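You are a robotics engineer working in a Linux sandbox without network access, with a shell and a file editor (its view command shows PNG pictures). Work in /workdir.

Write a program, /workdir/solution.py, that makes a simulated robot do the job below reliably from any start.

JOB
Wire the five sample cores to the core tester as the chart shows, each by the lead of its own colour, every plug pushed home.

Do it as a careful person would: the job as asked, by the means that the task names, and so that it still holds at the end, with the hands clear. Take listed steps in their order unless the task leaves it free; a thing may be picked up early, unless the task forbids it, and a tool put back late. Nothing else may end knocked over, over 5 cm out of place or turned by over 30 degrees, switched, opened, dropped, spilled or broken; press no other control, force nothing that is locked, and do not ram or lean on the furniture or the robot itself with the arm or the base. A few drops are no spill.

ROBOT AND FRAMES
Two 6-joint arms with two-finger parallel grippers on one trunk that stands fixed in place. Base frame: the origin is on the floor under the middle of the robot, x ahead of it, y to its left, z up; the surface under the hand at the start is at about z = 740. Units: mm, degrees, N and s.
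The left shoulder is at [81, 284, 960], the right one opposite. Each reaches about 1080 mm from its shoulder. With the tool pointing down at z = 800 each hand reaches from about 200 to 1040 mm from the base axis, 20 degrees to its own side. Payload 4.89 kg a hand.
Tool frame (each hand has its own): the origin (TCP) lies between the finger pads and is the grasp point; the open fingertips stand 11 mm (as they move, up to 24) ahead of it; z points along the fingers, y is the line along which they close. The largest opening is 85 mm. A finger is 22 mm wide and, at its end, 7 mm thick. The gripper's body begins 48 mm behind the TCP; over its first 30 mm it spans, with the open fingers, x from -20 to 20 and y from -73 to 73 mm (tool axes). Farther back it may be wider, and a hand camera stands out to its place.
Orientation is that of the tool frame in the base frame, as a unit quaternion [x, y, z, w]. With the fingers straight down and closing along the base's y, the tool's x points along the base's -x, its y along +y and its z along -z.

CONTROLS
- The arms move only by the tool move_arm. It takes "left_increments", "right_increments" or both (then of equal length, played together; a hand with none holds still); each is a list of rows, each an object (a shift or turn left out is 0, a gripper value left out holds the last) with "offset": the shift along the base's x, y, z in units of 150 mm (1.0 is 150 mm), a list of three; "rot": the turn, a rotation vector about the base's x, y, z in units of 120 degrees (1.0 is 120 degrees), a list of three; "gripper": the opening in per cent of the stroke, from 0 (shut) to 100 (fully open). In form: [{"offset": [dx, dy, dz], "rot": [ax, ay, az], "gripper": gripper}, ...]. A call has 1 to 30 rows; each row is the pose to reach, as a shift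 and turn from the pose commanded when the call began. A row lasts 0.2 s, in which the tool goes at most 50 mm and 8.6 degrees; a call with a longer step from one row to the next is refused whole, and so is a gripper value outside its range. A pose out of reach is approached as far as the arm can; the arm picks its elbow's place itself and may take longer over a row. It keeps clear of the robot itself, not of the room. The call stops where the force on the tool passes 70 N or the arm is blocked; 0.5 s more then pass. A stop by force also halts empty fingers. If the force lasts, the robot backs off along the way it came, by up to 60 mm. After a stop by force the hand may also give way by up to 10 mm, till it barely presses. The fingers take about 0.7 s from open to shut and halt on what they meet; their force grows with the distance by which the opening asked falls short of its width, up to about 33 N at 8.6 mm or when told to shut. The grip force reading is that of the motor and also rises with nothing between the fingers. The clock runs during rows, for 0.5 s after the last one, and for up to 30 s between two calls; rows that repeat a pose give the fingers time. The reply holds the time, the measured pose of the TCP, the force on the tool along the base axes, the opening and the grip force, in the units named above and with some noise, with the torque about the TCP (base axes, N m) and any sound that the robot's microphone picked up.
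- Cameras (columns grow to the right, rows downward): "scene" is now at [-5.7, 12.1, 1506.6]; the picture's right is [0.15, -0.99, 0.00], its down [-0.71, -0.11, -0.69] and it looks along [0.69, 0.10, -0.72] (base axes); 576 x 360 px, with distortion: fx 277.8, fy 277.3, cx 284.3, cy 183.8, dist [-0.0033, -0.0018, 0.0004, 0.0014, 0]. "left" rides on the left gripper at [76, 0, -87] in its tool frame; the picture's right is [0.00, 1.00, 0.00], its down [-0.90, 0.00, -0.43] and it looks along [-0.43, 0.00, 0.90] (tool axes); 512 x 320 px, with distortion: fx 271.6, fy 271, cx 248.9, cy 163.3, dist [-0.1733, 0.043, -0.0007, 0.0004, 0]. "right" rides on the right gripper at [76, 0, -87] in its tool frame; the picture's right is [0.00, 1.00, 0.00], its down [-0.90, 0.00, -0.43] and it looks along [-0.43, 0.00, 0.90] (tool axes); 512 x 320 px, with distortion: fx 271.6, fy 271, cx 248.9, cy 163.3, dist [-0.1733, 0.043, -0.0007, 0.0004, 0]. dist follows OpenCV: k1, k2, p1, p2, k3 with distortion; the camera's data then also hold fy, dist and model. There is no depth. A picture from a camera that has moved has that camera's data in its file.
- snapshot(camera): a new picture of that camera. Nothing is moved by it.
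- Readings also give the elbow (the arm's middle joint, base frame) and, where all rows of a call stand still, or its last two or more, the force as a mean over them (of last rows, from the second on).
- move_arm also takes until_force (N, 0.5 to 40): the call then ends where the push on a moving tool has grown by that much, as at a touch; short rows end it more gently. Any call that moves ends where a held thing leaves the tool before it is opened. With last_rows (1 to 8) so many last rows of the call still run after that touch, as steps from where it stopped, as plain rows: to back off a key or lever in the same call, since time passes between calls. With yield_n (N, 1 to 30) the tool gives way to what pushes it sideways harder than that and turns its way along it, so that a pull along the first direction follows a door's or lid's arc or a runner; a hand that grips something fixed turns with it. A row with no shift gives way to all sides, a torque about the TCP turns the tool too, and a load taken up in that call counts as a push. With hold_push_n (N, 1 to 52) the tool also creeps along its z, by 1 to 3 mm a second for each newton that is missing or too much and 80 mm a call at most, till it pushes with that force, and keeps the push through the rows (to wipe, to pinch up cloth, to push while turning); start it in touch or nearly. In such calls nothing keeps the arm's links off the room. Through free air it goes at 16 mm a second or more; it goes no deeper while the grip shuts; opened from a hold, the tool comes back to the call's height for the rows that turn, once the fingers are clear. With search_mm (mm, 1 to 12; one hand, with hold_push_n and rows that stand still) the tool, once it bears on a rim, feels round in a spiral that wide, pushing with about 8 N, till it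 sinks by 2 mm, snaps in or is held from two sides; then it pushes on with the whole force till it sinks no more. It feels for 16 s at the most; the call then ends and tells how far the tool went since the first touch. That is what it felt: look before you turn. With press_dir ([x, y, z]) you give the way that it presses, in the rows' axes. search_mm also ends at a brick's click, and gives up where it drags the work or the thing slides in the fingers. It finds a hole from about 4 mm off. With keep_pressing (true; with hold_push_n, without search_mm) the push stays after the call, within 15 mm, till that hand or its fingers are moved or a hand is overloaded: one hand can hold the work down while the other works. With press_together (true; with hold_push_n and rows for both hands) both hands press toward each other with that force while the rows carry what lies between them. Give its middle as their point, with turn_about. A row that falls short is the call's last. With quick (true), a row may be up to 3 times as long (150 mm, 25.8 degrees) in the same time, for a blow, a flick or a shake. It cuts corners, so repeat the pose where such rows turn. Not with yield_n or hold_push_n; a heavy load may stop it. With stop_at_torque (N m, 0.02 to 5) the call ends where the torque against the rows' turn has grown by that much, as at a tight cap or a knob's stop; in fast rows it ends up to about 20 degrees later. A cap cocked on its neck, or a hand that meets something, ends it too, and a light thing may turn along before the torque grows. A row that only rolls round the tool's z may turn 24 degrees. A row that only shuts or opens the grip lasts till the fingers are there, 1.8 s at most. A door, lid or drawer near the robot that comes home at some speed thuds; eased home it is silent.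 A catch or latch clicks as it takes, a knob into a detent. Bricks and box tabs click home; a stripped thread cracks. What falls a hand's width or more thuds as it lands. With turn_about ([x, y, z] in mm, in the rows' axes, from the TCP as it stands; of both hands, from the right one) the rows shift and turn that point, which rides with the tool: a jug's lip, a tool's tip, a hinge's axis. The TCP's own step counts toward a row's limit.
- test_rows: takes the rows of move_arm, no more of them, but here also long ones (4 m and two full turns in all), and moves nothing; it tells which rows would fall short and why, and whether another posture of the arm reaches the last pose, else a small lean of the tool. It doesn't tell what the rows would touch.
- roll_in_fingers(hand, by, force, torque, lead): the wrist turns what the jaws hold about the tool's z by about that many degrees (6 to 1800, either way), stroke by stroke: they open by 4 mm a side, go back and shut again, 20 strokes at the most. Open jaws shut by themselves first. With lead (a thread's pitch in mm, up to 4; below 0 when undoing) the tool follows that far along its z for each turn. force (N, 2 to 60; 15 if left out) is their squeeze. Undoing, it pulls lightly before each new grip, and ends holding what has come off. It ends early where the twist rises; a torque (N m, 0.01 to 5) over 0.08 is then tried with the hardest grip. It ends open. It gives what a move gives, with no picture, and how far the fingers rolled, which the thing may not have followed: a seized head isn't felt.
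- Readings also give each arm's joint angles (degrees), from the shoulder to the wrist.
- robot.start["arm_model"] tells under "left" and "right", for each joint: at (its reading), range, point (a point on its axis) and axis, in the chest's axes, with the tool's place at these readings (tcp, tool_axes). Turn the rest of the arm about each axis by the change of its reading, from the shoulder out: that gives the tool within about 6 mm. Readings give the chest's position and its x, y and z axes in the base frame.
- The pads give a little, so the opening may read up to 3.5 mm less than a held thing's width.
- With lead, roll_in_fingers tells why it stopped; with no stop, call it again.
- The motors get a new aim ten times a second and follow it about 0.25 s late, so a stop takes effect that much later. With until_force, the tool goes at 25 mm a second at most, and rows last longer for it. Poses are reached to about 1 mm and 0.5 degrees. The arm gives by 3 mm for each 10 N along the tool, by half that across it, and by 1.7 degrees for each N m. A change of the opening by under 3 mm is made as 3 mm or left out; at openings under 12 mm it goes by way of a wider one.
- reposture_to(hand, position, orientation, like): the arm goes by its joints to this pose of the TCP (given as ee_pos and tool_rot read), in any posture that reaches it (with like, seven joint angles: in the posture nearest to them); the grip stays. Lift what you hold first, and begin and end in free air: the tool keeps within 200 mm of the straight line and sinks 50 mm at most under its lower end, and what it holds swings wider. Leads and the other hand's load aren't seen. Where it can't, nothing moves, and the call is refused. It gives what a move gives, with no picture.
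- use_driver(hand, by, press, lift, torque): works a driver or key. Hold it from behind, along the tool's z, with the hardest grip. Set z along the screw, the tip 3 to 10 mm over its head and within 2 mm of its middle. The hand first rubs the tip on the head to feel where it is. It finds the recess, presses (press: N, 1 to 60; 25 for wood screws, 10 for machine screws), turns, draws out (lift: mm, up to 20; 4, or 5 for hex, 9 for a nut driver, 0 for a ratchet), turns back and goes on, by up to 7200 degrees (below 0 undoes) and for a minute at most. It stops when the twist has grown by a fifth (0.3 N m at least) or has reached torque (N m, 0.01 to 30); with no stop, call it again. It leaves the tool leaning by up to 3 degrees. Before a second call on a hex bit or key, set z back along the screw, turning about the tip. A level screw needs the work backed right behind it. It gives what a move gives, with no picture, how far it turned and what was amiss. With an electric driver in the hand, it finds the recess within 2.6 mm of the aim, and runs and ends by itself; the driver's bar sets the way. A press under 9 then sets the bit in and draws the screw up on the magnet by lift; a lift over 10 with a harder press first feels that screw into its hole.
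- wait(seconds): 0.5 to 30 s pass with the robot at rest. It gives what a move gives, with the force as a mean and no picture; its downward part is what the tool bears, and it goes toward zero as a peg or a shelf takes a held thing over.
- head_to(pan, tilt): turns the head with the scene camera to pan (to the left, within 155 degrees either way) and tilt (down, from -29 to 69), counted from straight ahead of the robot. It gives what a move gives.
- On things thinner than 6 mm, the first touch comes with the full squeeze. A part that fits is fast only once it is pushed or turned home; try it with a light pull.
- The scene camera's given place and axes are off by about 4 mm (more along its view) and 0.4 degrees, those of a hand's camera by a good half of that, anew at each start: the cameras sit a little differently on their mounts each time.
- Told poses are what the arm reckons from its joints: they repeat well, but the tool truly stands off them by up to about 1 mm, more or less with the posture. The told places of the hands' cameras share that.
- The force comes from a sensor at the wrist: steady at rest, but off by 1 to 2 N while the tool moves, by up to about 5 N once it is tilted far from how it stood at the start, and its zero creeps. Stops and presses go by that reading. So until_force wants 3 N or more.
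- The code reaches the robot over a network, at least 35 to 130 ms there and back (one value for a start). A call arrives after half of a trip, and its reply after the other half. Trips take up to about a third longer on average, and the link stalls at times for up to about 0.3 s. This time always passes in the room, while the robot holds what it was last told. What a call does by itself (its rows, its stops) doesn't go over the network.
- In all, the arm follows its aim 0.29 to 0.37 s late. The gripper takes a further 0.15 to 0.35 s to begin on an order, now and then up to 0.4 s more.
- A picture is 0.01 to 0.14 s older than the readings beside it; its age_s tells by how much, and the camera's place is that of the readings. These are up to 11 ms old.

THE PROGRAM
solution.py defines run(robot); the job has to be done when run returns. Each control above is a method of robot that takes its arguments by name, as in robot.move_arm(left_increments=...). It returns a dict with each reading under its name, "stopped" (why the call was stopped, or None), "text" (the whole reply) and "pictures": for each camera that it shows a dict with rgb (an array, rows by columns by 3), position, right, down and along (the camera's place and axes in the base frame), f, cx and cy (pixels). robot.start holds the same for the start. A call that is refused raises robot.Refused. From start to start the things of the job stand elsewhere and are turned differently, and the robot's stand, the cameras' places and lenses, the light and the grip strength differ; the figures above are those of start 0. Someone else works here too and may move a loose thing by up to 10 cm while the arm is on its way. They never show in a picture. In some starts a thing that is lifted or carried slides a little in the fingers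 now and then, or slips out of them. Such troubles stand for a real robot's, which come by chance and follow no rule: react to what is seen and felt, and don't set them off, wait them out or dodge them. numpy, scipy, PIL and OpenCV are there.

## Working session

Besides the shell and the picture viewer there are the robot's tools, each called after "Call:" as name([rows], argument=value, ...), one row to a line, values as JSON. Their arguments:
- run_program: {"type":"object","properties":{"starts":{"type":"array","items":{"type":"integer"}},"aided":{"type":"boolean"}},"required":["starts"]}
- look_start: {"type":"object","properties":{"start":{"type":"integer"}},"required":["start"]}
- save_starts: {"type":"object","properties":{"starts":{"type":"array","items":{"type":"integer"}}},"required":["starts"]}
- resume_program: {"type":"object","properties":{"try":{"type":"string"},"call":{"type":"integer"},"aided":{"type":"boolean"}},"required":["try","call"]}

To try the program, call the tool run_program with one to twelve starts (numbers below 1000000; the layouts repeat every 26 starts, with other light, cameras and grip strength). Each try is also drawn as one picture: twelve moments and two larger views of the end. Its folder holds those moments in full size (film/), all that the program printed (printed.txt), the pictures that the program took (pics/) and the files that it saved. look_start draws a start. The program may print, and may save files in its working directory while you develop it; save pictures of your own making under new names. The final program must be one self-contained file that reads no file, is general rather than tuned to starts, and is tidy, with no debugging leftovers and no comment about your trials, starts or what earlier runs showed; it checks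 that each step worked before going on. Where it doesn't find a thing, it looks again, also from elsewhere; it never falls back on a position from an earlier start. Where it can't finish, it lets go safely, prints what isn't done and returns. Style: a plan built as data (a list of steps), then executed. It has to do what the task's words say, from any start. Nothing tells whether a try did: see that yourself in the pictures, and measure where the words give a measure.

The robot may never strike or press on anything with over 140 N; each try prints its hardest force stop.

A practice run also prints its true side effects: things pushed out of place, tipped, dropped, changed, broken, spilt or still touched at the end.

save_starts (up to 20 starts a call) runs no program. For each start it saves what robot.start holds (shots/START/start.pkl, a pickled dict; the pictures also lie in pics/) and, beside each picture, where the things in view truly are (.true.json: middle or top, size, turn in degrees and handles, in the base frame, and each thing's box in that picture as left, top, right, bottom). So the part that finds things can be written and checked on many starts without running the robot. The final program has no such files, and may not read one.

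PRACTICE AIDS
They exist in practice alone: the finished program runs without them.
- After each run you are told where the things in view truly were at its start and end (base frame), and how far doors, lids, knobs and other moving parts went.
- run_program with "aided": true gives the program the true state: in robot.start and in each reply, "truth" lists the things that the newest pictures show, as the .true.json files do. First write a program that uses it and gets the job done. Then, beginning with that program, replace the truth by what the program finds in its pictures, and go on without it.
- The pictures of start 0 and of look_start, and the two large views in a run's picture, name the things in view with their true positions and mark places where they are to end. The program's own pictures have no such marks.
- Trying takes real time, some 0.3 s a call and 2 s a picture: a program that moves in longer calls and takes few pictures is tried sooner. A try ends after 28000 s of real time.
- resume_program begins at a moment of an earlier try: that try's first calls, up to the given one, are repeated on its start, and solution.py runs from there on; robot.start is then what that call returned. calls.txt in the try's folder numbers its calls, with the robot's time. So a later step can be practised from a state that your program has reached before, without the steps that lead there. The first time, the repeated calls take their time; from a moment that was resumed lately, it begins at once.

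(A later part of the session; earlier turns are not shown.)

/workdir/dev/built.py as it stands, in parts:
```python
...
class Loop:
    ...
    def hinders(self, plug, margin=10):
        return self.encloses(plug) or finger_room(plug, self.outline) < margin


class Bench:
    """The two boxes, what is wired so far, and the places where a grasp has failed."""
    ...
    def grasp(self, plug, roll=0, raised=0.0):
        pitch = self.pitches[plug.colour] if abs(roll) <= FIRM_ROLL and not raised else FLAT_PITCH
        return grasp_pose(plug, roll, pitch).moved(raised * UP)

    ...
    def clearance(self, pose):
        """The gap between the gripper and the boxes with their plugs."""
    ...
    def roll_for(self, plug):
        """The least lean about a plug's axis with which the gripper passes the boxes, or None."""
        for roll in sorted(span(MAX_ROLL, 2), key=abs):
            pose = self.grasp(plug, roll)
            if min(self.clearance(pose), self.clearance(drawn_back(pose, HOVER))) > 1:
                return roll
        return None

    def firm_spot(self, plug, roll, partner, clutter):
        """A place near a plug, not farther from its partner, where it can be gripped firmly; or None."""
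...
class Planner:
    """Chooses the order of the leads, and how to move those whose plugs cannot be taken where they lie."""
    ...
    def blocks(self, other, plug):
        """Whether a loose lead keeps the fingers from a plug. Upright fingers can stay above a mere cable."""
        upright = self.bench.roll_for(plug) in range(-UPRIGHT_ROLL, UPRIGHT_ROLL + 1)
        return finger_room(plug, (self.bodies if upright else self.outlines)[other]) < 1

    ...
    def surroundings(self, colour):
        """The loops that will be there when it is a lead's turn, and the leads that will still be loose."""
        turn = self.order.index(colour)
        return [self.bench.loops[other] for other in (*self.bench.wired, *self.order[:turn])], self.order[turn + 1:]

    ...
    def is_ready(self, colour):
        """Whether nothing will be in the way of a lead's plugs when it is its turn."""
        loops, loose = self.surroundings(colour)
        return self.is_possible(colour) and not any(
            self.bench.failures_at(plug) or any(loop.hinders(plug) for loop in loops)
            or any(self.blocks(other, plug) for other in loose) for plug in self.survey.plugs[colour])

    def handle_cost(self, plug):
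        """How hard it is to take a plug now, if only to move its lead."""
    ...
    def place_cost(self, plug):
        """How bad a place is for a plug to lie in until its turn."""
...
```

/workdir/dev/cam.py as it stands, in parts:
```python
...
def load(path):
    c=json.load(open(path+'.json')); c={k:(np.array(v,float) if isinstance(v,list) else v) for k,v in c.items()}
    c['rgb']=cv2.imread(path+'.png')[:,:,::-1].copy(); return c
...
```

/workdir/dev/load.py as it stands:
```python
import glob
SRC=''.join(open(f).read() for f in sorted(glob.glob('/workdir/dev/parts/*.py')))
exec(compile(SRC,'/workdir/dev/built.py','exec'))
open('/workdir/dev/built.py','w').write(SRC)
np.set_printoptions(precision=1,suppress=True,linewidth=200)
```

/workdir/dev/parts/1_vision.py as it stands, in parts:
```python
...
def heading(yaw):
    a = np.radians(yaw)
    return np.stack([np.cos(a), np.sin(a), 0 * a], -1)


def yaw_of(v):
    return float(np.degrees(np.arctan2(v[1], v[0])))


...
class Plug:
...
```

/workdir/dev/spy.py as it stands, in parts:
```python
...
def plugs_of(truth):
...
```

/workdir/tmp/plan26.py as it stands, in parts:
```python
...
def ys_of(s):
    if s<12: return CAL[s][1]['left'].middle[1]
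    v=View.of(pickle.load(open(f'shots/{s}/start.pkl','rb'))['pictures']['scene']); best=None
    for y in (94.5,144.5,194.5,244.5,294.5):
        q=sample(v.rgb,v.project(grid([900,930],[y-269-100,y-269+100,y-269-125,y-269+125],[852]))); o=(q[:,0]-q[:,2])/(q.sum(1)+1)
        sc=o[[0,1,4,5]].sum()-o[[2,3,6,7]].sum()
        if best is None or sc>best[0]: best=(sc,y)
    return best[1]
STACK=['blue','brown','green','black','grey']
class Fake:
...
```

```bash
cd /workdir; cat dev/parts/1_vision.py
```

```text
"""Wire the five sample cores to the core tester, each by the lead of its own colour."""
from collections import namedtuple
from dataclasses import dataclass, replace
from itertools import combinations, permutations

import cv2
import numpy as np
from scipy.optimize import least_squares, linear_sum_assignment
from scipy.sparse import coo_matrix
from scipy.sparse.csgraph import dijkstra
from scipy.spatial.distance import cdist
from scipy.spatial.transform import Rotation

# The test chart: colour of the core and its lead -> tester channel (counted from the left).
CHART = {"brown": 1, "black": 2, "grey": 3, "blue": 4, "green": 5}
COLOURS = list(CHART)
HANDS = ("left", "right")
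SIDE, OTHER = {"left": 1, "right": -1}, {"left": "right", "right": "left"}
POLARITY = {"left": -1, "right": 1}  # the sample's discs are darker than their panel, the tester's lighter
UP = np.array([0.0, 0.0, 1.0])

# Sizes in mm. Places along a plug count from its middle toward the pin.
TABLE = 740.0
SOCKET_HEIGHT, SOCKET_PITCH, DISC_RADIUS = 45.0, 42.0, 11.0
BOX_HALF_WIDTH, BOX_DEPTH, BOX_HEIGHT = 112.0, 110.0, 112.0
PLUG_RADIUS, CABLE_RADIUS = 6.5, 2.0
PIN_TIP, BODY_FRONT, BODY_REAR, BOOT_END = 25.0, 10.0, -17.0, -27.0
LEAD_LENGTH = 516.0  # between the middles of its plugs
HOME = 11.3  # from a socket to the middle of a plug that is pushed home
LYING = TABLE + PLUG_RADIUS
CRUISE, OPEN, GRIP_OPENING = 900.0, 85.0, 22.0


# ---------------------------------------------------------------- geometry

def unit(v):
    return v / np.linalg.norm(v, axis=-1, keepdims=True)


def heading(yaw):
    a = np.radians(yaw)
    return np.stack([np.cos(a), np.sin(a), 0 * a], -1)


def yaw_of(v):
    return float(np.degrees(np.arctan2(v[1], v[0])))


def wrap(angle):
    return (angle + 180) % 360 - 180


def ramp(x, low, high):
    return np.clip((x - low) / (high - low), 0, 1)


def grid(*axes):
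    return np.stack(np.meshgrid(*axes, indexing="ij"), -1).reshape(-1, len(axes))


def span(half, step):
    n = round(half / step)
    return np.arange(-n, n + 1) * float(step)


def fingertip(width):
    """How far the fingertips stand ahead of the TCP at an opening."""
    return np.sqrt(57.15 ** 2 - (width / 2 - 5.7) ** 2) - 33.25


# ---------------------------------------------------------------- pictures

@dataclass
class View:
    """A picture with its camera; the columns of axes are right, down and along."""
    rgb: np.ndarray
    position: np.ndarray
    axes: np.ndarray
    matrix: np.ndarray
    dist: np.ndarray

    @staticmethod
    def of(pic):
        matrix = np.array([[pic["f"], 0, pic["cx"]], [0, pic.get("fy", pic["f"]), pic["cy"]], [0, 0, 1.0]])
        axes = np.stack([pic["right"], pic["down"], pic["along"]], 1).astype(float)
        return View(np.asarray(pic["rgb"], np.float32), np.asarray(pic["position"], float), axes, matrix,
                    np.asarray(pic.get("dist", np.zeros(5)), float))

    def shifted(self, error):
        """The view with the camera moved (mm) and turned (degrees) in its own axes."""
        turn = Rotation.from_rotvec(np.radians(error[3:6])).as_matrix()
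        return replace(self, position=self.position + self.axes @ error[:3], axes=self.axes @ turn)

    def project(self, points):
        local = (points - self.position) @ self.axes
        depth = np.maximum(local[..., 2], 1.0)
        x, y = np.clip(local[..., 0] / depth, -2, 2), np.clip(local[..., 1] / depth, -2, 2)
        k1, k2, p1, p2, k3 = self.dist
        r = x * x + y * y
        gain = 1 + r * (k1 + r * (k2 + r * k3))
        bent = np.stack([x * gain + 2 * p1 * x * y + p2 * (r + 2 * x * x),
                         y * gain + p1 * (r + 2 * y * y) + 2 * p2 * x * y], -1)
        return bent * self.matrix.diagonal()[:2] + self.matrix[:2, 2]

    def rays(self, pixels):
        flat = np.asarray(pixels, float).reshape(-1, 1, 2)
        xy = cv2.undistortPointsIter(flat, self.matrix, self.dist, None, None, (3, 20, 1e-8))[:, 0]
        return (np.c_[xy, np.ones(len(xy))] @ self.axes.T).reshape(np.shape(pixels)[:-1] + (3,))

    def on_plane(self, pixels, point, normal):
        rays = self.rays(pixels)
        return self.position + rays * (((point - self.position) @ normal) / (rays @ normal))[..., None]

    def holds(self, pixels, margin=2):
        size = np.array(self.rgb.shape[1::-1])
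        return ((pixels > margin) & (pixels < size - 1 - margin)).all(-1)


def sample(image, pixels):
    """Bilinear samples of an image at an array of (column, row) places."""
    flat = np.asarray(pixels, np.float32).reshape(-1, 2)
    block = np.pad(flat, ((0, -len(flat) % 1024), (0, 0))).reshape(-1, 1024, 2)
    values = cv2.remap(image, block, None, cv2.INTER_LINEAR, borderMode=cv2.BORDER_REPLICATE)
    return values.reshape((-1,) + image.shape[2:])[:len(flat)].reshape(np.shape(pixels)[:-1] + image.shape[2:])


def rising_edge(profiles, offsets):
    """Where each profile rises most steeply, and by how much."""
    rise = profiles[..., 4:] - profiles[..., :-4]
    peak = rise.max(-1)
    weight = np.maximum(rise - 0.6 * np.abs(peak[..., None]), 0) + 1e-6
    return (weight * offsets[2:-2]).sum(-1) / weight.sum(-1), peak


# ---------------------------------------------------------------- sockets and camera mounts

@dataclass
class Box:
    """A box by the middle of its row of sockets and the heading in which plugs go in."""
    middle: np.ndarray
    yaw: float

    @property
    def inward(self):
        return heading(self.yaw)

    @property
    def leftward(self):
        return heading(self.yaw + 90)

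    def socket(self, index):
        return self.middle + np.multiply.outer((2 - np.asarray(index)) * SOCKET_PITCH, self.leftward)

    def rings(self, radii, count):
        """Points round the sockets, by socket, direction and radius."""
        a = np.linspace(0, 2 * np.pi, count, endpoint=False)[:, None]
        outward = np.cos(a) * self.leftward + np.sin(a) * UP
        return self.socket(np.arange(5))[:, None, None] + outward[None, :, None] * radii[..., None]


def spot_box(view, polarity):
    """The best row of five discs that are lighter (+1) or darker (-1) than their panel, and its score of 5."""
    xs, ys = view.position[0] + np.arange(110, 400, 2.0), view.position[1] + span(340, 2)
    places = grid(xs, ys, [TABLE + SOCKET_HEIGHT]).reshape(len(xs), len(ys), 1, 3)
    a = np.radians(np.arange(15, 360, 30))
    ring = np.stack([0 * a, np.cos(a), np.sin(a)], -1)
    red = np.log(view.rgb[..., 0] + 12)
    outer = view.project(places + 14.5 * ring)
    contrast = polarity * (sample(red, view.project(places + 7 * ring)) - sample(red, outer))
    weakest = np.sort(contrast, -1)[..., :4].mean(-1)
    discs = (ramp(weakest, 0, 0.5 if polarity > 0 else 0.25) * view.holds(outer).all(-1)).astype(np.float32)
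    best = (None, 0.0)
    for yaw in span(24, 2):
        dx, dy, _ = heading(yaw + 90) * SOCKET_PITCH / 2
        row = sum(cv2.warpAffine(discs, np.array([[1, 0, k * dy], [0, 1, k * dx]]), discs.shape[::-1])
                  for k in range(-2, 3))
        row = cv2.GaussianBlur(row, (0, 0), 1)
        at = np.unravel_index(row.argmax(), row.shape)
        if row[at] > best[1]:
            best = (Box(places[at][0], yaw), float(row[at]))
    return best


def disc_rims(view, box, polarity, reach):
    """Pixels on the rims of the socket discs, and the socket that each belongs to."""
    radii = DISC_RADIUS + span(reach, 0.25)
    pixels = view.project(box.rings(radii, 24))
    red = sample(view.rgb[..., 0].copy(), pixels)
    radius, _ = rising_edge(-polarity * red, radii)
    clear = (polarity * np.log((red[..., 0] + 12) / (red[..., -1] + 12)) > 0.08) & view.holds(pixels).all(-1)
    return view.project(box.rings(radius[..., None], 24))[:, :, 0][clear], np.nonzero(clear)[0]


def pad_edges(camera, width):
    """Points on the finger pads' edges (tool frame), their pixels, and picture normals toward the lighter side."""
    inner, tip = width / 2, fingertip(width) - 0.9
    lines = [((11, inner + 2, tip), (11, inner + 6, tip), 6, (0, 0, 1)),
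             ((-11, inner + 0.4, tip - 8), (-11, inner + 0.4, tip - 33), 8, (0, -1, 0)),
             ((11, inner + 7.1, tip - 16), (11, inner + 7.1, tip - 34), 7, (0, -1, 0)),
             ((11, inner + 1.9, tip - 4), (11, inner + 1.9, tip - 34), 9, (0, 1, 0))]
    rows = np.array([np.array([point, unit(np.subtract(end, start)), lighter]) * [1, side, 1]
                     for side in (-1, 1) for start, end, count, lighter in lines
                     for point in np.linspace(start, end, count)])
    points = rows[:, 0]
    pixels = camera.project(points)
    along = unit(camera.project(points + 0.1 * rows[:, 1]) - pixels)
    lighter = camera.project(points + 0.1 * rows[:, 2]) - pixels
    return points, pixels, unit(lighter - along * (lighter * along).sum(1, keepdims=True))


def measure_pads(pad_views, error, reach):
    """The pad edges as they appear in (view in the tool frame, opening) pairs."""
    models = [(view, view.rgb.mean(2), *pad_edges(view.shifted(error), width)) for view, width in pad_views]
    shifts = grid(span(reach, 1), span(reach, 1))[:, None]
    match = sum(np.clip(np.log((sample(grey, pixels + shifts + 1.2 * normals) + 12)
                               / (sample(grey, pixels + shifts - 1.2 * normals) + 12)), -0.2, 0.4).sum(1)
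                for _, grey, _, pixels, normals in models)
    offsets, found = span(3, 0.25), []
    for view, grey, points, pixels, normals in models:
        pixels = pixels + shifts[match.argmax()]
        at, rise = rising_edge(sample(grey, pixels[:, None] + offsets[:, None] * normals[:, None]), offsets)
        found.append((view, points[rise > 4], (pixels + at[:, None] * normals)[rise > 4], normals[rise > 4]))
    return found


def calibrate(pad_views, box_views, box, polarity):
    """Fit a hand camera's mounting error and a box's place to the pad edges and the disc rims together.

    Returns the error, the box and the share of the rim points that agree.
    """
    def misfit(state):
        error, model = state[:6], Box(state[6:9], state[9])
        parts = [error[:3] / 2.5, error[3:] / 0.3, (state[10:] - DISC_RADIUS) / 0.3,
                 [(state[8] - TABLE - SOCKET_HEIGHT) / 3]]
        parts += [((view.shifted(error).project(points) - pixels) * normals).sum(1)
                  for view, points, pixels, normals in pads]
        for view, pixels, index in rims:
            hits = view.shifted(error).on_plane(pixels, model.middle, model.inward)
            parts.append(np.linalg.norm(hits - model.socket(index), axis=1) - state[10:][index])
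        return np.concatenate(parts)

    state = np.r_[np.zeros(6), box.middle, box.yaw, [DISC_RADIUS] * 5]
    for pad_reach, rim_reach, count in ((16, 0, 0), (1, 6, 1), (0, 5, None), (0, 2.5, None), (0, 2, None)):
        pads = measure_pads(pad_views, state[:6], pad_reach)
        rims = [(view, *disc_rims(view.shifted(state[:6]), Box(state[6:9], state[9]), polarity, rim_reach))
                for view in box_views[:count]]
        rims = [rim for rim in rims if len(rim[2])]
        state = least_squares(misfit, state, loss="soft_l1", f_scale=0.4, max_nfev=25).x
    points = sum(len(index) for _, _, index in rims)
    agreeing = (np.abs(misfit(state)[-points:]) < 0.6).sum() if points else 0
    return state[:6], Box(state[6:9], state[9]), agreeing / (120 * len(box_views))


# Logarithmic colour against a light ground: lightness, red over green, blue over green.
TINTS = {"brown": (-0.8, 0.35, -0.15), "black": (-1.2, 0.0, 0.08), "grey": (-0.38, -0.03, 0.07),
         "blue": (-0.65, -0.4, 0.7), "green": (-0.7, -0.78, -0.44)}


def tint(rgb, ground):
    d = np.log(rgb + 8) - np.log(ground + 8)
    return d.mean(-1), d[..., 0] - d[..., 1], d[..., 2] - d[..., 1]


def core_sockets(view, box):
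    """Which socket of the sample block has which colour."""
    rings = np.median(sample(view.rgb, view.project(box.rings(np.array([7.0, 14.5]), 24))), axis=1)
    seen = np.stack(tint(rings[:, 0], rings[:, 1]), -1)
    cost = ((np.array([TINTS[c] for c in COLOURS])[:, None] - seen) ** 2).sum(-1)
    return {COLOURS[c]: int(s) for c, s in zip(*linear_sum_assignment(cost))}


# ---------------------------------------------------------------- plugs on the bench

@dataclass
class Plug:
    colour: str
    middle: np.ndarray
    axis: np.ndarray
    score: float = 0.0

    def at(self, along):
        return self.middle + np.multiply.outer(along, self.axis)

    @property
    def leftward(self):
        return np.cross(UP, self.axis)


def distance(plug, other):
    return np.linalg.norm(plug.middle - other.middle)


def bench_mask(view, boxes):
    """The pixels that look at the bench: above the fingers in the picture, and not at a box."""
    height, width = view.rgb.shape[:2]
    mask = np.ones((height, width), np.uint8)
    mask[int(0.585 * height):] = 0
    for box in boxes:
        steps = grid(np.linspace(0, BOX_DEPTH, 8), np.linspace(-1, 1, 16) * BOX_HALF_WIDTH, [0, 40, 80, BOX_HEIGHT])
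        corners = box.middle - SOCKET_HEIGHT * UP + steps @ np.array([box.inward, box.leftward, UP])
        pixels = view.project(corners).reshape(8, 16, 4, 2)
        ahead = (((corners - view.position) @ view.axes[:, 2]) > 20).reshape(8, 16, 4)
        for i, j in grid(range(7), range(15)):
            cell = pixels[i:i + 2, j:j + 2][ahead[i:i + 2, j:j + 2]]
            if len(cell) > 2:
                cv2.fillConvexPoly(mask, cv2.convexHull(np.round(cell).astype(np.int32)), 0)
    return mask > 0


def colour_maps(view, mask, scale):
    """For each lead colour, how much each pixel of a white-balanced view looks like it; scale is in pixels per mm."""
    rgb = cv2.GaussianBlur(view.rgb, (0, 0), max(0.6, 0.5 * scale))
    window = np.ones((int(18 * scale) * 2 + 1,) * 2, np.uint8)
    ground = cv2.erode(np.where(mask, cv2.dilate(rgb.mean(2) * mask, window), np.float32(255)), window)
    light, red, blue = tint(rgb, ground[..., None])
    on_bench = cv2.blur(((red - blue > 0.12) & mask).astype(np.float32), window.shape) < 0.55
    maps = {"green": ramp(-(red + blue) / 2, 0.15, 0.4), "blue": ramp(blue - red / 2, 0.25, 0.6),
            "brown": ramp(red - blue / 2, 0.12, 0.3) * ramp(-light, 0.05, 0.25) * on_bench}
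    neutral = 1 - np.max(list(maps.values()), axis=0)
    fringe = cv2.dilate(np.maximum(maps["blue"], maps["green"]), np.ones((3, 3), np.uint8))
    maps["black"] = ramp(-light, 0.55, 0.85) * neutral * on_bench
    maps["grey"] = ramp(blue - red, 0.04, 0.11) * ramp(blue - red, 0.4, 0.25) * ramp(-light, 0.8, 0.6) * (1 - fringe)
    return {colour: (image * mask).astype(np.float32) for colour, image in maps.items()}


def plug_pattern():
    """Rows of (along, across, cap, weight); cap is the part that stretches along the axis in a slanting view."""
    def rim(place, radius, sign):
        return [(place, radius * np.sin(a), sign * radius * np.cos(a)) for a in np.radians([-50, -25, 0, 25, 50])]

    def sides(places, radius):
        return [(s, side * radius, 0) for s in places for side in (-1, 1)]

    body = np.linspace(BODY_REAR + 1.5, BODY_FRONT - 1.5, 10)
    front_in = [(s - 1.3, t * 0.8, c) for s, t, c in rim(BODY_FRONT, PLUG_RADIUS, 1)]
    front_out = [(s + 1.3, t, c) for s, t, c in rim(BODY_FRONT, PLUG_RADIUS, 1) if abs(t) > 1]
    groups = [(sides(body, 5.2) + sides(body, 2), 0.5), (sides(body, 8) + sides(body, 9.5), -0.5),
              (front_in, 0.2), (front_out + sides([15, 18], 4.5), -0.2),
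              (sides([-21, -24], 1.8) + sides([-28, -32, -36], 0.6), 0.3),
              (sides([-23, -26, -30], 6) + sides([-34], 5), -0.3)]
    return np.array([(*point, weight / len(points)) for points, weight in groups for point in points])


PLUG_PATTERN = plug_pattern()


def pattern_pixels(view, middles, axes, pattern):
    """Where pattern rows (along, across, cap) fall in the picture, for each pose of a plug."""
    sight = unit(middles - view.position)
    across = np.cross(axes, sight)
    sine = np.linalg.norm(across, axis=1, keepdims=True)
    slant = np.abs((axes * sight).sum(1, keepdims=True)) / sine
    along = pattern[:, 0] + slant * pattern[:, 2]
    return view.project(middles[:, None] + along[..., None] * axes[:, None]
                        + pattern[:, 1, None] * (across / sine)[:, None])


def fit_lying_plug(view, image, colour, place):
    """The pose of a plug lying near a place that best matches a colour map."""
    state = np.array([place[0], place[1], 0.0])
    for steps in (grid(span(10, 2.5), span(10, 2.5), np.arange(0, 360, 12)),
                  grid(span(3, 1), span(3, 1), span(9, 3)), grid(span(1.2, 0.3), span(1.2, 0.3), span(3, 1))):
        poses = state + steps
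        middles = np.c_[poses[:, :2], np.full(len(poses), LYING)]
        scores = sample(image, pattern_pixels(view, middles, heading(poses[:, 2]), PLUG_PATTERN)) @ PLUG_PATTERN[:, 3]
        state = poses[scores.argmax()]
    weights = np.maximum(scores - scores.max() + 0.02, 0)
    x, y, yaw = weights @ poses / weights.sum()
    return Plug(colour, np.array([x, y, LYING]), heading(yaw), float(scores.max()))


class Sight:
    """A picture of the bench, sorted by lead colour."""

    def __init__(self, view, boxes):
        centre = view.on_plane(view.matrix[:2, 2] * [1, 0.7], LYING * UP, UP)
        self.view, self.scale = view, view.matrix[0, 0] / np.linalg.norm(centre - view.position)
        self.mask = bench_mask(view, boxes)
        self.maps = colour_maps(view, self.mask, self.scale)

    def shows(self, points):
        pixels = self.view.project(points)
        return self.view.holds(pixels) & (sample(self.mask.astype(np.float32), pixels) > 0.9)

    def likeness(self, colour, points):
        return sample(self.maps[colour], self.view.project(points))

    def plugs(self, colour):
        """The plugs of a colour that lie on the bench, best first."""
        fine, coarse = (cv2.GaussianBlur(self.maps[colour], (0, 0), size * self.scale) for size in (4, 12))
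        bulk, found = fine - coarse, []
        for _ in range(8):
            _, peak, _, pixel = cv2.minMaxLoc(bulk)
            if peak < 0.28:
                break
            cv2.circle(bulk, pixel, int(18 * self.scale), 0, -1)
            plug = fit_lying_plug(self.view, self.maps[colour], colour, self.view.on_plane(pixel, LYING * UP, UP))
            if plug.score > 0.55 and self.shows(plug.at([BODY_FRONT + 5, BOOT_END])).all():
                found.append(plug)
        return distinct(found)


def distinct(plugs):
    """The plugs, best first, without those that lie where a better one does."""
    kept = []
    for plug in sorted(plugs, key=lambda p: -p.score):
        if all(distance(plug, other) > (25 if other.colour == plug.colour else 11) for other in kept):
            kept.append(plug)
    return kept


class Survey:
    """What lies on the bench, as maps seen from above and as plugs and cables."""
    CELL = 2.0

    def __init__(self, sights, front, loose_ends):
        """front is the middle of the boxes' faces; loose_ends tells for each colour how many plugs to look for."""
        self.corner = front * [1, 1, 0] + [-330, -620, TABLE + CABLE_RADIUS]
        self.cells = self.corner + self.CELL * grid(np.arange(200), np.arange(620), [0]).reshape(200, 620, 3)
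        nearness = np.array([s.shows(self.cells) / np.linalg.norm(self.cells - s.view.position, axis=-1)
                             for s in sights])
        self.maps = {colour: np.take_along_axis(np.array([s.likeness(colour, self.cells) for s in sights]),
                                                nearness.argmax(0)[None], 0)[0] * nearness.any(0)
                     for colour in COLOURS}
        plugs = distinct([plug for colour in COLOURS if loose_ends[colour] for s in sights for plug in s.plugs(colour)])
        self.plugs = {colour: [p for p in plugs if p.colour == colour and p.score > 0.62][:loose_ends[colour]]
                      for colour in COLOURS}
        self.cables = {colour: self.trace(*pair) for colour, pair in self.plugs.items() if len(pair) == 2}

    def index(self, points):
        steps = np.round((points - self.corner)[..., :2] / self.CELL).astype(int)
        return tuple(np.moveaxis(np.clip(steps, 0, np.array(self.cells.shape[:2]) - 1), -1, 0))

    def trace(self, first, second):
        """The points of the cable from one plug to the other: the way that keeps best to their colour."""
        toll = (1 + 15 * (1 - self.maps[first.colour]) ** 2).ravel()
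        ids = np.arange(toll.size).reshape(self.cells.shape[:2])
        links = [(ids[1:], ids[:-1], 1), (ids[:, 1:], ids[:, :-1], 1),
                 (ids[1:, 1:], ids[:-1, :-1], 1.41), (ids[1:, :-1], ids[:-1, 1:], 1.41)]
        a, b, length = np.hstack([[a.ravel(), b.ravel(), np.full(a.size, length)] for a, b, length in links])
        a, b = a.astype(int), b.astype(int)
        start, end = (ids[self.index(plug.at(BOOT_END))] for plug in (first, second))
        graph = coo_matrix((length * (toll[a] + toll[b]), (a, b)), (toll.size, toll.size))
        before = dijkstra(graph, directed=False, indices=start, return_predecessors=True)[1]
        way = [end]
        while way[-1] != start:
            way.append(before[way[-1]])
        return self.cells.reshape(-1, 3)[way[::-1]]

    def lies_on(self, upper, lower):
        """How sure it is, from 0 to 1, that one cable crosses over another, hiding a piece of it."""
        if upper not in self.cables or lower not in self.cables:
            return 0.0
        near = cdist(self.cables[upper], self.cables[lower]) < 3
        if not near.any():
            return 0.0
        on_upper, on_lower = self.index(self.cables[upper][near.any(1)]), self.index(self.cables[lower][near.any(0)])
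        lead = self.maps[upper] - self.maps[lower]
        return float(ramp(lead[on_lower].max() + lead[on_upper].min(), -0.3, 0.3))


# ---------------------------------------------------------------- plugs in the fingers and in the sockets

def held_outline():
    """Pairs of pattern rows, one on either side of an edge that a plug shows between the fingers."""
    def rim(place, radius, sign, offsets, weight):
        caps = [(t, sign * np.sqrt(radius ** 2 - t ** 2)) for t in np.r_[offsets, np.negative(offsets)]]
        return [[(place + k * c / radius, t + 0.6 * k * t / radius, c, weight) for k in (-1, 1)] for t, c in caps]

    flanks = [[(place, side * (radius + 0.6 * k), 0, 0.6) for k in (-1, 1)]
              for place, radius in ((-23, 3.7), (-25, 3.3), (BOOT_END, 2.9), (-30.5, CABLE_RADIUS)) for side in (-1, 1)]
    return np.array(rim(BODY_FRONT, PLUG_RADIUS, 1, [1, 2.4, 3, 3.6, 4.2, 4.8], 1)
                    + rim(BODY_REAR, PLUG_RADIUS, -1, [4.8, 5.2, 5.6], 1)
                    + rim(BODY_REAR, PLUG_RADIUS, 1, [1, 2.5, 4], 0.6)
                    + rim(BOOT_END, 2.8, -1, [2.3], 1) + rim(PIN_TIP - 1.5, 1.9, 1, [0.3, 1.2], 1) + flanks)


HELD_OUTLINE = held_outline()


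def level_axis(pitch):
    """The direction, in the tool frame, that lies level at a pitch of the tool."""
    a = np.radians(pitch)
    return np.stack([-np.cos(a), 0 * a, np.sin(a)], -1)


def fit_held_plug(views, middle, pitch):
    """The middle of a held plug in the tool frame and the pitch at which it lies level, starting from a guess.

    Only edges that stay the same in all views count. A plug that lay tilted on the bench sits higher in the fingers.
    """
    slides, tilts = grid(span(12, 0.3), np.arange(-36.0, 22)).T
    sight = unit((middle - views[0].position) * [1, 0, 1])
    middles = middle + np.outer(slides, level_axis(pitch)) - np.outer(0.2 * np.abs(tilts), sight)
    edges = []
    for view in views:
        pixels = pattern_pixels(view, middles, level_axis(pitch - tilts), HELD_OUTLINE.reshape(-1, 4))
        shades = sample(np.log(cv2.GaussianBlur(view.rgb, (0, 0), 0.6) + 12), pixels).reshape(len(middles), -1, 2, 3)
        edges.append(ramp(np.abs(shades[:, :, 1] - shades[:, :, 0]).max(-1), 0, 0.45))
    scores = (np.average(np.min(edges, axis=0), axis=1, weights=HELD_OUTLINE[:, 0, 3])
              - 0.003 * np.abs(slides) - 0.002 * np.abs(tilts))
    best = scores.argmax()
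    weights = np.maximum(scores - scores[best] + 0.02, 0) * (np.abs(tilts - tilts[best]) < 5)
    slide, tilt = (np.average(values, weights=weights) for values in (slides, tilts))
    if abs(slide) < 2.5 and abs(tilt) < 5:
        return middle, pitch
    return np.average(middles, axis=0, weights=weights), pitch - tilt


def standing_out(view, plug):
    """How far a plug stands back from where it should be, going by its flanks; None if no plug shows there."""
    places = np.arange(-33.5, -8)
    radii = np.interp(places, [BOOT_END - 0.1, BOOT_END, BODY_REAR - 0.1, BODY_REAR], [CABLE_RADIUS, 2.8, 4.7, PLUG_RADIUS])
    pattern = np.array([(place, side * (radius + step), 0)
                        for place, radius in zip(places, radii) for side in (-1, 1) for step in (-0.7, 0.7)])
    shifts = grid(np.arange(-2, 14, 0.5), span(1.2, 0.3))
    middles = plug.at(-shifts[:, 0]) + np.outer(shifts[:, 1], plug.leftward)
    pixels = pattern_pixels(view, middles, np.tile(plug.axis, (len(middles), 1)), pattern)
    shades = sample(view.rgb, pixels).reshape(len(middles), -1, 2, 3)
    contrast = np.stack(tint(shades[:, :, 0], shades[:, :, 1]), -1).mean(1) * [0.1, 1, 1]
    scores = contrast @ unit(np.multiply(TINTS[plug.colour], [0.1, 1, 1]))
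    return float(shifts[scores.argmax(), 0]) if scores.max() > 0.02 else None
```

```bash
cd /workdir; cat dev/parts/3_motion.py; cat dev/trial.py; cat dev/summ.py; cat tmp/plan26.py; cat dev/spy.py; cat dev/replay.py; cat dev/show.py
```

```text
# ---------------------------------------------------------------- the robot

class Setback(Exception):
    """A step did not work out."""


@dataclass(frozen=True)
class Pose:
    """A pose of the TCP. Pitch tips the fingers forward along the yaw; roll turns about that heading."""
    position: np.ndarray
    yaw: float = 0.0
    pitch: float = 0.0
    roll: float = 0.0

    @property
    def axes(self):
        turn = Rotation.from_euler("ZXY", [self.yaw, self.roll, -self.pitch], degrees=True)
        return turn.as_matrix() * [-1, 1, -1]

    @property
    def angles(self):
        return np.array([self.yaw, self.pitch, self.roll])

    def local(self, points):
        return (points - self.position) @ self.axes

    def placed(self, points):
        return self.position + points @ self.axes.T

    def moved(self, shift):
        return replace(self, position=self.position + shift)

    def at_height(self, z):
        return self.moved((z - self.position[2]) * UP)

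    def toward(self, other, share):
        return Pose(self.position + share * (other.position - self.position),
                    *(self.angles + share * (other.angles - self.angles)))


def pose_at(x, y, z, yaw=0.0, pitch=0.0):
    return Pose(np.array([x, y, z], float), yaw, pitch)


def wrist_yaw(hand, yaw):
    """A heading as an angle within the turn that this hand uses."""
    return wrap(yaw - 45 * SIDE[hand]) + 45 * SIDE[hand]


def overreach(hand, pose):
    """By how much the upper arm and forearm would have to stretch beyond their ease to hold a pose."""
    tool = pose.axes[:, 2]
    wrist = pose.position - 242 * tool - [60, 420 * SIDE[hand], 960]
    bearing = yaw_of(wrist) + SIDE[hand] * np.degrees(np.arcsin(min(133 / np.hypot(*wrist[:2]), 1)))
    joint = wrist - 100 * unit(np.cross(tool, heading(bearing + 90)))
    return np.hypot(joint @ heading(bearing), joint[2]) - 810


def within_reach(hand, pose):
    """The pose, drawn toward the shoulder if need be, with its yaw in the wrist's range."""
    toward = unit((np.array([60, 290 * SIDE[hand], 0]) - pose.position) * [1, 1, 0])
    return replace(pose.moved(max(overreach(hand, pose), 0) * 1.1 * toward), yaw=wrist_yaw(hand, pose.yaw))


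class Rig:
    """The two hands and their cameras."""

    def __init__(self, robot):
        self.robot, self.readings = robot, robot.start
        self.camera_error = {hand: np.zeros(6) for hand in HANDS}
        self.white = {hand: np.ones(3, np.float32) for hand in HANDS}
        self.height_error = {hand: 0.0 for hand in HANDS}
        self.mount = {hand: self.pose(hand).local(robot.start["pictures"][hand]["position"]) for hand in HANDS}

    def pose(self, hand):
        axes = Rotation.from_quat(self.readings[hand + "_tool_rot"]).as_matrix() * [-1, 1, -1]
        yaw, roll, pitch = Rotation.from_matrix(axes).as_euler("ZXY", degrees=True)
        position = self.readings[hand + "_ee_pos"] - self.height_error[hand] * UP
        return Pose(position, wrist_yaw(hand, yaw), -pitch, roll)

    def width(self, hand):
        return self.readings[hand + "_width"]

    def force(self, hand):
        return np.array(self.readings[hand + "_ft_force"], float)

    def move(self, paths, opening=None, stride=40.0, rest=0, **options):
        """Take hands through their lists of poses together; returns why the robot stopped, or None."""
        ways = {hand: [self.pose(hand), *(within_reach(hand, pose) for pose in path)] for hand, path in paths.items()}
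        rows = {hand: [] for hand in ways}
        for legs in zip(*(zip(way, way[1:]) for way in ways.values())):
            count = max(max(np.linalg.norm(b.position - a.position) / stride, np.abs(b.angles - a.angles).sum() / 8)
                        for a, b in legs)
            shares = np.linspace(0, 1, int(count) + 2)[1:]
            for hand, (a, b) in zip(ways, legs):
                rows[hand] += [a.toward(b, share) for share in shares]
        rows = {hand: poses + poses[-1:] * rest for hand, poses in rows.items()}
        origins = {hand: way[0] for hand, way in ways.items()}
        for first in range(0, max(map(len, rows.values())), 30):
            parts = {hand: poses[first:first + 30] for hand, poses in rows.items()}
            self.readings = self.robot.move_arm(**options, **{
                hand + "_increments": [self.row(origins[hand], pose, opening) for pose in part]
                for hand, part in parts.items()})
            if self.readings["stopped"]:
                return self.readings["stopped"]
            origins = {hand: part[-1] for hand, part in parts.items()}
        return None

    @staticmethod
    def row(origin, pose, opening):
        turn = Rotation.from_matrix(pose.axes @ origin.axes.T).as_rotvec(degrees=True)
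        row = {"offset": ((pose.position - origin.position) / 150).tolist(), "rot": (turn / 120).tolist()}
        return row if opening is None else {**row, "gripper": opening / 0.85}

    def travel(self, paths, **options):
        """A move through free air, which has to arrive."""
        stopped = self.move(paths, **options)
        if stopped:
            raise Setback(stopped)
        for hand, path in paths.items():
            if np.linalg.norm(self.pose(hand).position - within_reach(hand, path[-1]).position) > 12:
                raise Setback(f"the {hand} hand fell short")

    def set_opening(self, hands, opening):
        self.move({hand: [self.pose(hand)] for hand in hands}, opening=opening, rest=4)

    def heard_snap(self):
        return any(line.startswith("heard") and "snap" in line for line in self.readings["text"].splitlines())

    def look(self, hand):
        view = View.of(self.robot.snapshot(camera=hand)["pictures"][hand])
        view = replace(view, rgb=view.rgb / self.white[hand], position=self.pose(hand).placed(self.mount[hand]))
        return view.shifted(self.camera_error[hand])

    def look_in_tool_frame(self, hand):
        view, pose = self.look(hand), self.pose(hand)
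        return replace(view, position=pose.local(view.position), axes=pose.axes.T @ view.axes)
"""Practice wrapper: runs the built program through the spy and tags each call with the step that made it."""
import sys,pickle,traceback,time; sys.path.insert(0,'/workdir/dev')
import load as L, numpy as np, shutil
from spy import Spy
def run(robot):
    spy=Spy(robot); shutil.copy('/workdir/dev/built.py','built.py'); T=open('trace.txt','w'); spy.stack=[]; spy.extra=[]
    def wrapm(cls,name):
        f=getattr(cls,name)
        def g(self,*a,**k):
            spy.stack.append(name); spy.job=self
            if len(spy.stack)==1: print('#%d t=%.0f'%(spy.n,spy.last['time_s']),name,*[{h:(p.colour,p.middle[:2].round(),round(L.yaw_of(p.axis))) for h,p in x.items()} if isinstance(x,dict) else (x.middle[:2].round() if isinstance(x,L.Plug) else '' if isinstance(x,L.Survey) else x) for x in a],file=T,flush=True)
            try: return f(self,*a,**k)
            except L.Setback as e:
                if len(spy.stack)==1: print('   SETBACK',e,file=T,flush=True)
                raise
            finally:
                spy.stack.pop()
                if name=='measure_boxes' and self.bench: pickle.dump(dict(boxes=self.bench.boxes,sockets=self.bench.sockets,err=self.rig.camera_error,white=self.rig.white,mount=self.rig.mount,height=self.rig.height_error),open('cal.pkl','wb'))
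                if name=='measure_grips': print('    grips',{h:(g.middle.round(1).tolist(),round(g.pitch)) for h,g in self.held.items()},file=T,flush=True)
                if name=='inspect': print('    doubts',self.doubts,file=T,flush=True)
                if name=='survey_bench' and self.survey: print('   ',{c:[(p.middle[:2].round().astype(int).tolist(),round(p.score,2)) for p in P] for c,P in self.survey.plugs.items() if P},file=T,flush=True)
        g.__name__=name; setattr(cls,name,g)
    for name,f in list(vars(L.Job).items()):
        if callable(f) and not name.startswith('_') and name not in('has_plug','middle_of','before_socket','depth','check_held','viewpoint','above','resting_place','note_grip','sight','convey','failure','tug'): wrapm(L.Job,name)
    try: L.run(spy)
    finally: spy.save()
"""summ.py RUN...: setbacks, in-hand changes and odd probes"""
import sys,pickle; sys.path.insert(0,'/workdir/dev')
from load import *; from show import inhand,pose_of; from spy import plugs_of
for run in sys.argv[1:]:
    L=pickle.load(open(run+'/spy.pkl','rb')); T=open(run+'/trace.txt').read().splitlines()
    last=[e for e in L if e['name']!='snapshot'][-1]
    print('==',run,'t=%.0f'%last['reply']['time_s'],'calls',len(L),'drags',sum('drag_to' in l for l in T),'|',open(run+'/printed.txt').read().splitlines()[-1])
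    for i,l in enumerate(T):
        if 'SETBACK' in l and 'has moved' not in l: print('  ',[x for x in T[:i] if x.startswith('#')][-1][:40],l.strip()[:110])
        if 'doubts' in l and '[]' not in l: print('  ',l[:200])
    prev={}
    for e in L:
        if e['name']=='snapshot': continue
        r=e['reply']
        if r['stopped'] and not e['tag'].endswith(('close_on','put_down')): print('   stop',e['n'],e['tag'],r['stopped'][:70])
        for h in HANDS:
            if h not in e['held']: prev.pop(h,None); continue
            if not 11<r[h+'_width']<14.3 and 'let_go' not in e['tag']: print('   width',e['n'],e['tag'],h,r[h+'_width'])
            q=inhand(e,h)
            if q is None: continue
            p=q[2]; t=[t for t in plugs_of(r['truth']) if t[0]==e['held'][h][0] and np.linalg.norm(t[1]-p.position)<60][0]
            cur=np.r_[p.local(t[1]),t[3]-p.pitch]
            if h in prev and (np.abs(cur-prev[h])>[2.2,2.2,2.2,4]).any(): print('   slide',e['n'],e['tag'],h,t[0],(cur-prev[h]))
            prev[h]=cur
            if e['tag']=='line_up' and (np.abs(q[0]-[0,0,1])>[3,2,2]).any() or e['tag']=='line_up' and abs(t[3]-90)>3: print('   lineup',e['n'],h,t[0],q[0],t[3])
import sys,pickle,time,json; sys.path.insert(0,'dev')
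from load import *; from spy import plugs_of
CAL=pickle.load(open('tmp/cal.pkl','rb'))
def ys_of(s):
    if s<12: return CAL[s][1]['left'].middle[1]
    v=View.of(pickle.load(open(f'shots/{s}/start.pkl','rb'))['pictures']['scene']); best=None
    for y in (94.5,144.5,194.5,244.5,294.5):
        q=sample(v.rgb,v.project(grid([900,930],[y-269-100,y-269+100,y-269-125,y-269+125],[852]))); o=(q[:,0]-q[:,2])/(q.sum(1)+1)
        sc=o[[0,1,4,5]].sum()-o[[2,3,6,7]].sum()
        if best is None or sc>best[0]: best=(sc,y)
    return best[1]
STACK=['blue','brown','green','black','grey']
class Fake:
    def __init__(s,plugs):
        s.plugs=plugs; s.stack=list(STACK); s.update()
    def update(s):
        s.cables={}
        for c,(a,b) in s.plugs.items():
            t=np.linspace(0,1,200)[:,None]; A,B=a.at(BOOT_END),b.at(BOOT_END); s.cables[c]=(1-t)**3*A+3*t*(1-t)**2*(A-120*a.axis)+3*t*t*(1-t)*(B-120*b.axis)+t**3*B-4.5*UP
    def lies_on(s,u,l): return float(cdist(s.cables[u],s.cables[l]).min()<3 and s.stack.index(u)>s.stack.index(l))
for s in range(26):
    T=plugs_of(json.load(open(f'shots/{s}/pics/000_scene.true.json'))); ys=ys_of(s)
    bench=Bench({'left':Box(np.array([874.5,ys,785]),0),'right':Box(np.array([874.5,ys-269,785]),0)},{c:i for i,c in enumerate(STACK)})
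    P={c:[Plug(c,t[1]*[1,1,0]+LYING*UP,heading(t[2]),1) for t in T if t[0]==c] for c in COLOURS}
    if any(len(v)!=2 for v in P.values()): print(s,'incomplete'); continue
    sv=Fake(P); out=[]; t0=time.time()
    for it in range(6):
        pl=Planner(bench,sv); bad=[c for c in pl.order if not pl.is_ready(c)]
        if not bad: break
        c=bad[0]; d=pl.best_move(c)
        if d is None: out.append(c+' STUCK'); break
        plug,place=d.handle,d.place; o=[p for p in P[c] if p is not plug][0]; L=np.linalg.norm(place.middle-o.middle); pull=max(0,L-516)
        out.append(f"{c}-{bench.hand_for(plug)[0]} r{bench.roll_for(plug):.0f} {(place.middle-plug.middle)[:2].round().astype(int)} {d.cost:.1f}{' AFRESH' if d.afresh else ''}")
        ax=unit(plug.middle-o.middle)
        P[c]=[place,Plug(c,place.at(-506),-place.axis) if d.afresh else Plug(c,o.middle+pull*ax,unit(o.axis-pull/40*ax))]; sv.update()
    viol=[(a,b) for a,b in combinations(pl.order,2) if sv.lies_on(b,a)]
    print(s,' '.join(c[:4] for c in pl.order),out,'VIOL' if viol else '',viol or '','%.1f'%(time.time()-t0))
"""Practice only: records every call with the truth."""
import pickle, time, numpy as np
class Spy:
    def __init__(s,robot):
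        s._r=robot; s.log=[]; s.start=robot.start; s.Refused=robot.Refused; s.n=0; s.truth=robot.start.get('truth'); s.last=robot.start
    def __getattr__(s,name):
        f=getattr(s._r,name)
        def call(**kw):
            r=f(**kw); s.n+=1
            e={k:v for k,v in r.items() if k!='pictures'}
            if 'truth' in r: s.truth=r['truth']
            if name!='snapshot': s.last=r
            job=s.__dict__.get('job'); s.log.append(dict(n=s.n,name=name,kw=kw,reply=e,notes=[],tag='/'.join(s.__dict__.get('stack',[])),held={h:(g.colour,g.middle,g.pitch) for h,g in job.held.items()} if job else {}))
            return r
        return call
    def note(s,*a,**k):
        s.log[-1]['notes'].append((a,k))
    def plugs(s):
        return plugs_of(s.truth)
    def save(s): pickle.dump(s.log,open('spy.pkl','wb'))
def plugs_of(truth):
    out=[]
    if not truth: return out
    if isinstance(truth,dict): truth=truth['things']
    lead=None
    for x in truth:
        if x['name'].endswith('test lead'): lead=x
        elif x['name']=='test plug' and lead:
            P=np.array(x['centre'],float); e=np.array(min(lead['corners'],key=lambda q:np.linalg.norm(q-P)),float)
            out.append((lead['name'].split()[0],P,float(np.degrees(np.arctan2(*(P-e)[1::-1]))),x['tilt']))
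    return out
"""Rebuilds the bench and a survey from a spied run."""
import sys,pickle,glob; sys.path.insert(0,'/workdir/dev')
from load import *; from off import *; from spy import plugs_of; from show import pose_of
def view_of(s,cal):
    h=s['cam']; pose=pose_of(s['reply'],h).moved(-cal['height'][h]*UP); v=View.of(pic(s['path']))
    return replace(v,rgb=v.rgb/cal['white'][h],position=pose.placed(cal['mount'][h])).shifted(cal['err'][h])
def bench_of(cal,wired=()):
    b=Bench(cal['boxes'],{'blue':0,'brown':1,'green':2,'black':3,'grey':4})
    for c in wired: b.seated[c]=set(HANDS)
    return b
def survey_of(run,a,b,wired=()):
    cal=pickle.load(open(run+'/cal.pkl','rb')); bench=bench_of(cal,wired)
    sights=[Sight(view_of(s,cal),bench.boxes.values()) for s in shots(run) if a<=s['n']<=b]
    return bench,Survey(sights,bench.front,{c:0 if c in wired else 2 for c in COLOURS})
"""show.py RUN [from to]: one line for each call"""
import sys,pickle; sys.path.insert(0,'/workdir/dev')
from load import *; from spy import plugs_of
def pose_of(r,h):
    rig=Rig.__new__(Rig); rig.readings=r; rig.height_error={h:0}; return rig.pose(h)
def inhand(e,h):
    r=e['reply']; p=pose_of(r,h); c,m,pitch=e['held'][h]
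    T=[t for t in plugs_of(r.get('truth')) if t[0]==c and np.linalg.norm(t[1]-p.position)<60]
    if not T: return None
    t=T[0]; d=(p.local(t[1])-m)@pose_at(0,0,0,pitch=pitch).axes.T
    return d,t[3],p
if __name__=='__main__':
    L=pickle.load(open(sys.argv[1]+'/spy.pkl','rb')); a,b=map(int,sys.argv[2:4]) if len(sys.argv)>2 else (0,9999)
    for e in L:
        if not a<=e['n']<=b: continue
        r=e['reply']
        if e['name']=='snapshot': print(e['n'],e['tag'],'snap',e['kw']['camera']); continue
        s=f"{e['n']} {e['tag'].split('/')[-1]}"
        for h in HANDS:
            if h+'_increments' in e['kw']:
                p=pose_of(r,h); s+=f" | {h[0]} {p.position} {p.angles.round().astype(int)} F{np.round(r[h+'_ft_force']).astype(int)} w{r[h+'_width']}"
                if h in e['held'] and (q:=inhand(e,h)): s+=f" ih{q[0]} t{q[1]}"
        print(s.replace('  ',' '),(r['stopped'] or '')[:80],*[l for l in r['text'].splitlines() if l.startswith('heard')])
```

```bash
cd /workdir; nproc; time python tmp/plan26.py
```

```text
2
0 blac brow blue grey gree []   0.2
1 blac gree blue brow grey ['blue-r r0 [-18 -80] 2.1']   1.4
2 blac blue brow grey gree []   0.2
3 grey blac brow gree blue ['grey-r r0 [ -4 -64] 1.5']   1.0
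4 blac blue brow grey gree []   0.2
5 blac grey brow blue gree ['green-l r0 [-192 -451] 6.0 AFRESH']   1.3
6 brow blac grey blue gree ['black-l r0 [ 0 60] 0.9', 'grey-l r0 [-4 68] 0.7']   2.3
7 blac brow grey gree blue ['black-r r0 [ -42 -131] 2.4', 'brown-l r0 [-16  13] 0.2']   2.1
8 blac grey blue gree brow []   0.2
9 blac brow blue grey gree ['black-r r0 [-14   6] 2.7', 'black-r r0 [   0 -195] 2.5', 'grey-l r0 [-26   1] 2.0']   3.3
10 blac brow grey gree blue []   0.2
11 blac blue brow grey gree ['black-r r0 [   4 -126] 3.8', 'black-r r0 [-12 -13] 2.7', 'black-r r0 [-12 -13] 2.7', 'black-r r0 [-12 -13] 2.7', 'black-r r0 [-12 -13] 2.7', 'black-r r0 [-12 -13] 2.7']   5.2
12 grey blac brow gree blue []   0.2
13 blac blue grey brow gree []   0.2
14 blac gree brow grey blue ['brown-l r0 [-76  28] 0.8']   1.2
15 blac brow blue grey gree ['grey-l r0 [-26  13] 1.3']   1.3
16 blac gree grey brow blue []   0.2
17 blac blue grey brow gree []   0.2
18 blac brow blue grey gree ['black-r r10 [-20 -20] 11.0', 'black-r r0 [-12 -13] 2.7', 'black-r r0 [-12 -13] 2.7', 'black-r r0 [-12  13] 2.7', 'black-r r0 [-12  13] 2.7', 'black-r r0 [ 12 -13] 2.7']   6.1
19 gree blac brow grey blue ['black-r r4 [-34 -37] 3.0']   1.3
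20 blac brow blue grey gree ['black-r r0 [-20 -12] 2.7', 'black-r r0 [-12 -13] 2.7', 'black-r r0 [-12 -13] 2.7', 'black-r r0 [-12 -13] 2.7', 'black-r r0 [-12 -13] 2.7', 'black-r r0 [-12 -13] 2.6']   5.5
21 blac brow grey blue gree []   0.1
22 blue blac grey gree brow []   0.2
23 blue blac brow grey gree []   0.2
24 blac blue brow grey gree []   0.2
25 blac blue brow grey gree []   0.2
real	0m35.243s
user	0m35.360s
sys	0m0.044s
```

```bash
cd /workdir; cat > tmp/dbg.py <<'E'
import sys; sys.argv=sys.argv[:]
src=open('tmp/plan26.py').read().split('for s in range(26)')[0]; exec(src)
import matplotlib
E
python -c "import matplotlib; print(matplotlib.__version__)"; cat > tmp/dbg.py <<'E'
import sys
src=open('tmp/plan26.py').read().split('for s in range(26)')[0]; exec(src)
BG={'blue':(255,80,0),'brown':(30,70,140),'green':(0,170,0),'black':(0,0,0),'grey':(150,150,150)}
def draw(bench,P,cab,name):
    im=np.full((420,1260,3),235,np.uint8)
    px=lambda p:(int(630-(p[1]-bench.front[1])),int(960-p[0]))
    for b in bench.boxes.values(): cv2.rectangle(im,px(b.middle+[0,112,0]),px(b.middle+[80,-112,0]),(0,140,220),-1)
    for c in P:
        if c in cab: cv2.polylines(im,[np.array([px(p) for p in cab[c]])],False,BG[c],2)
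        for p in P[c]: cv2.line(im,px(p.at(-20)),px(p.at(5)),BG[c],11); cv2.line(im,px(p.at(10)),px(p.at(25)),(0,0,255),3)
    cv2.putText(im,name,(5,30),0,1,(0,0,0),2)
    return im
ims=[]
for s in map(int,sys.argv[1:]):
    T=plugs_of(json.load(open(f'shots/{s}/pics/000_scene.true.json'))); ys=ys_of(s)
    bench=Bench({'left':Box(np.array([874.5,ys,785]),0),'right':Box(np.array([874.5,ys-269,785]),0)},{c:i for i,c in enumerate(STACK)})
    P={c:[Plug(c,t[1]*[1,1,0]+LYING*UP,heading(t[2]),1) for t in T if t[0]==c] for c in COLOURS}
    sv=Fake(P); pl=Planner(bench,sv); ims.append(draw(bench,P,sv.cables,str(s)))
    for c in COLOURS:
        if not pl.is_ready(c):
            loops,loose=pl.surroundings(c)
            for p,q in permutations(P[c]):
                r=bench.roll_for(p)
                print(s,c,(p.middle-bench.front)[:2].round(),round(yaw_of(p.axis)),'roll',r,'gap %.1f'%bench.clearance(bench.grasp(p)),'firm',r is not None and bool(bench.firm_spot(p,r,q,NOTHING)),'hind',[l.hinders(p) for l in loops],'blocks',[o for o in loose if pl.blocks(o,p)],'cost %.1f'%pl.place_cost(p),'handle %.1f'%pl.handle_cost(p))
cv2.imwrite('tmp/dbg.png',np.vstack(ims))
E
python tmp/dbg.py 5 9 11 18 20
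```

```text
5 grey [-130.  132.] 95 roll 0.0 gap 58.4 firm True hind [np.False_, np.True_] blocks [] cost 7.5 handle 1.0
5 grey [-120. -382.] -90 roll 0.0 gap 77.5 firm True hind [np.False_, np.False_] blocks [] cost 0.0 handle 0.0
5 green [-74. 361.] 83 roll 0.0 gap 49.0 firm True hind [np.False_] blocks [] cost 0.0 handle 0.0
5 green [ -20. -143.] -75 roll None gap -36.6 firm False hind [np.False_] blocks [] cost 9.8 handle inf
9 black [-66. 230.] 95 roll -6.0 gap -6.5 firm True hind [] blocks ['blue'] cost 2.5 handle 8.0
9 black [-110. -279.] -95 roll 0.0 gap 37.5 firm True hind [] blocks [] cost 0.0 handle 0.0
9 grey [-242.  103.] 95 roll 0.0 gap 169.5 firm True hind [np.False_, np.True_, np.False_] blocks [] cost 7.5 handle 1.0
9 grey [-212. -412.] -85 roll 0.0 gap 145.9 firm True hind [np.False_, np.False_, np.False_] blocks [] cost 0.0 handle 0.0
11 black [-34. 249.] 83 roll -18.0 gap -26.2 firm True hind [] blocks ['blue'] cost 5.2 handle 8.9
11 black [ -92. -264.] -97 roll 0.0 gap 18.2 firm True hind [] blocks [] cost 0.0 handle 0.0
18 black [-54. 236.] 92 roll -12.0 gap -16.0 firm True hind [] blocks ['blue'] cost 2.5 handle 8.4
18 black [ -56. -279.] -92 roll 10.0 gap -3.5 firm True hind [] blocks ['brown'] cost 2.4 handle 8.2
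20 black [-56. 162.] 83 roll -10.0 gap -13.2 firm True hind [] blocks ['blue'] cost 2.5 handle 8.2
20 black [-104. -313.] -59 roll 0.0 gap 43.9 firm True hind [] blocks [] cost 0.0 handle 0.0Traceback (most recent call last):
  File "<string>", line 1, in <module>
    import matplotlib; print(matplotlib.__version__)
    ^^^^^^^^^^^^^^^^^
ModuleNotFoundError: No module named 'matplotlib'
```

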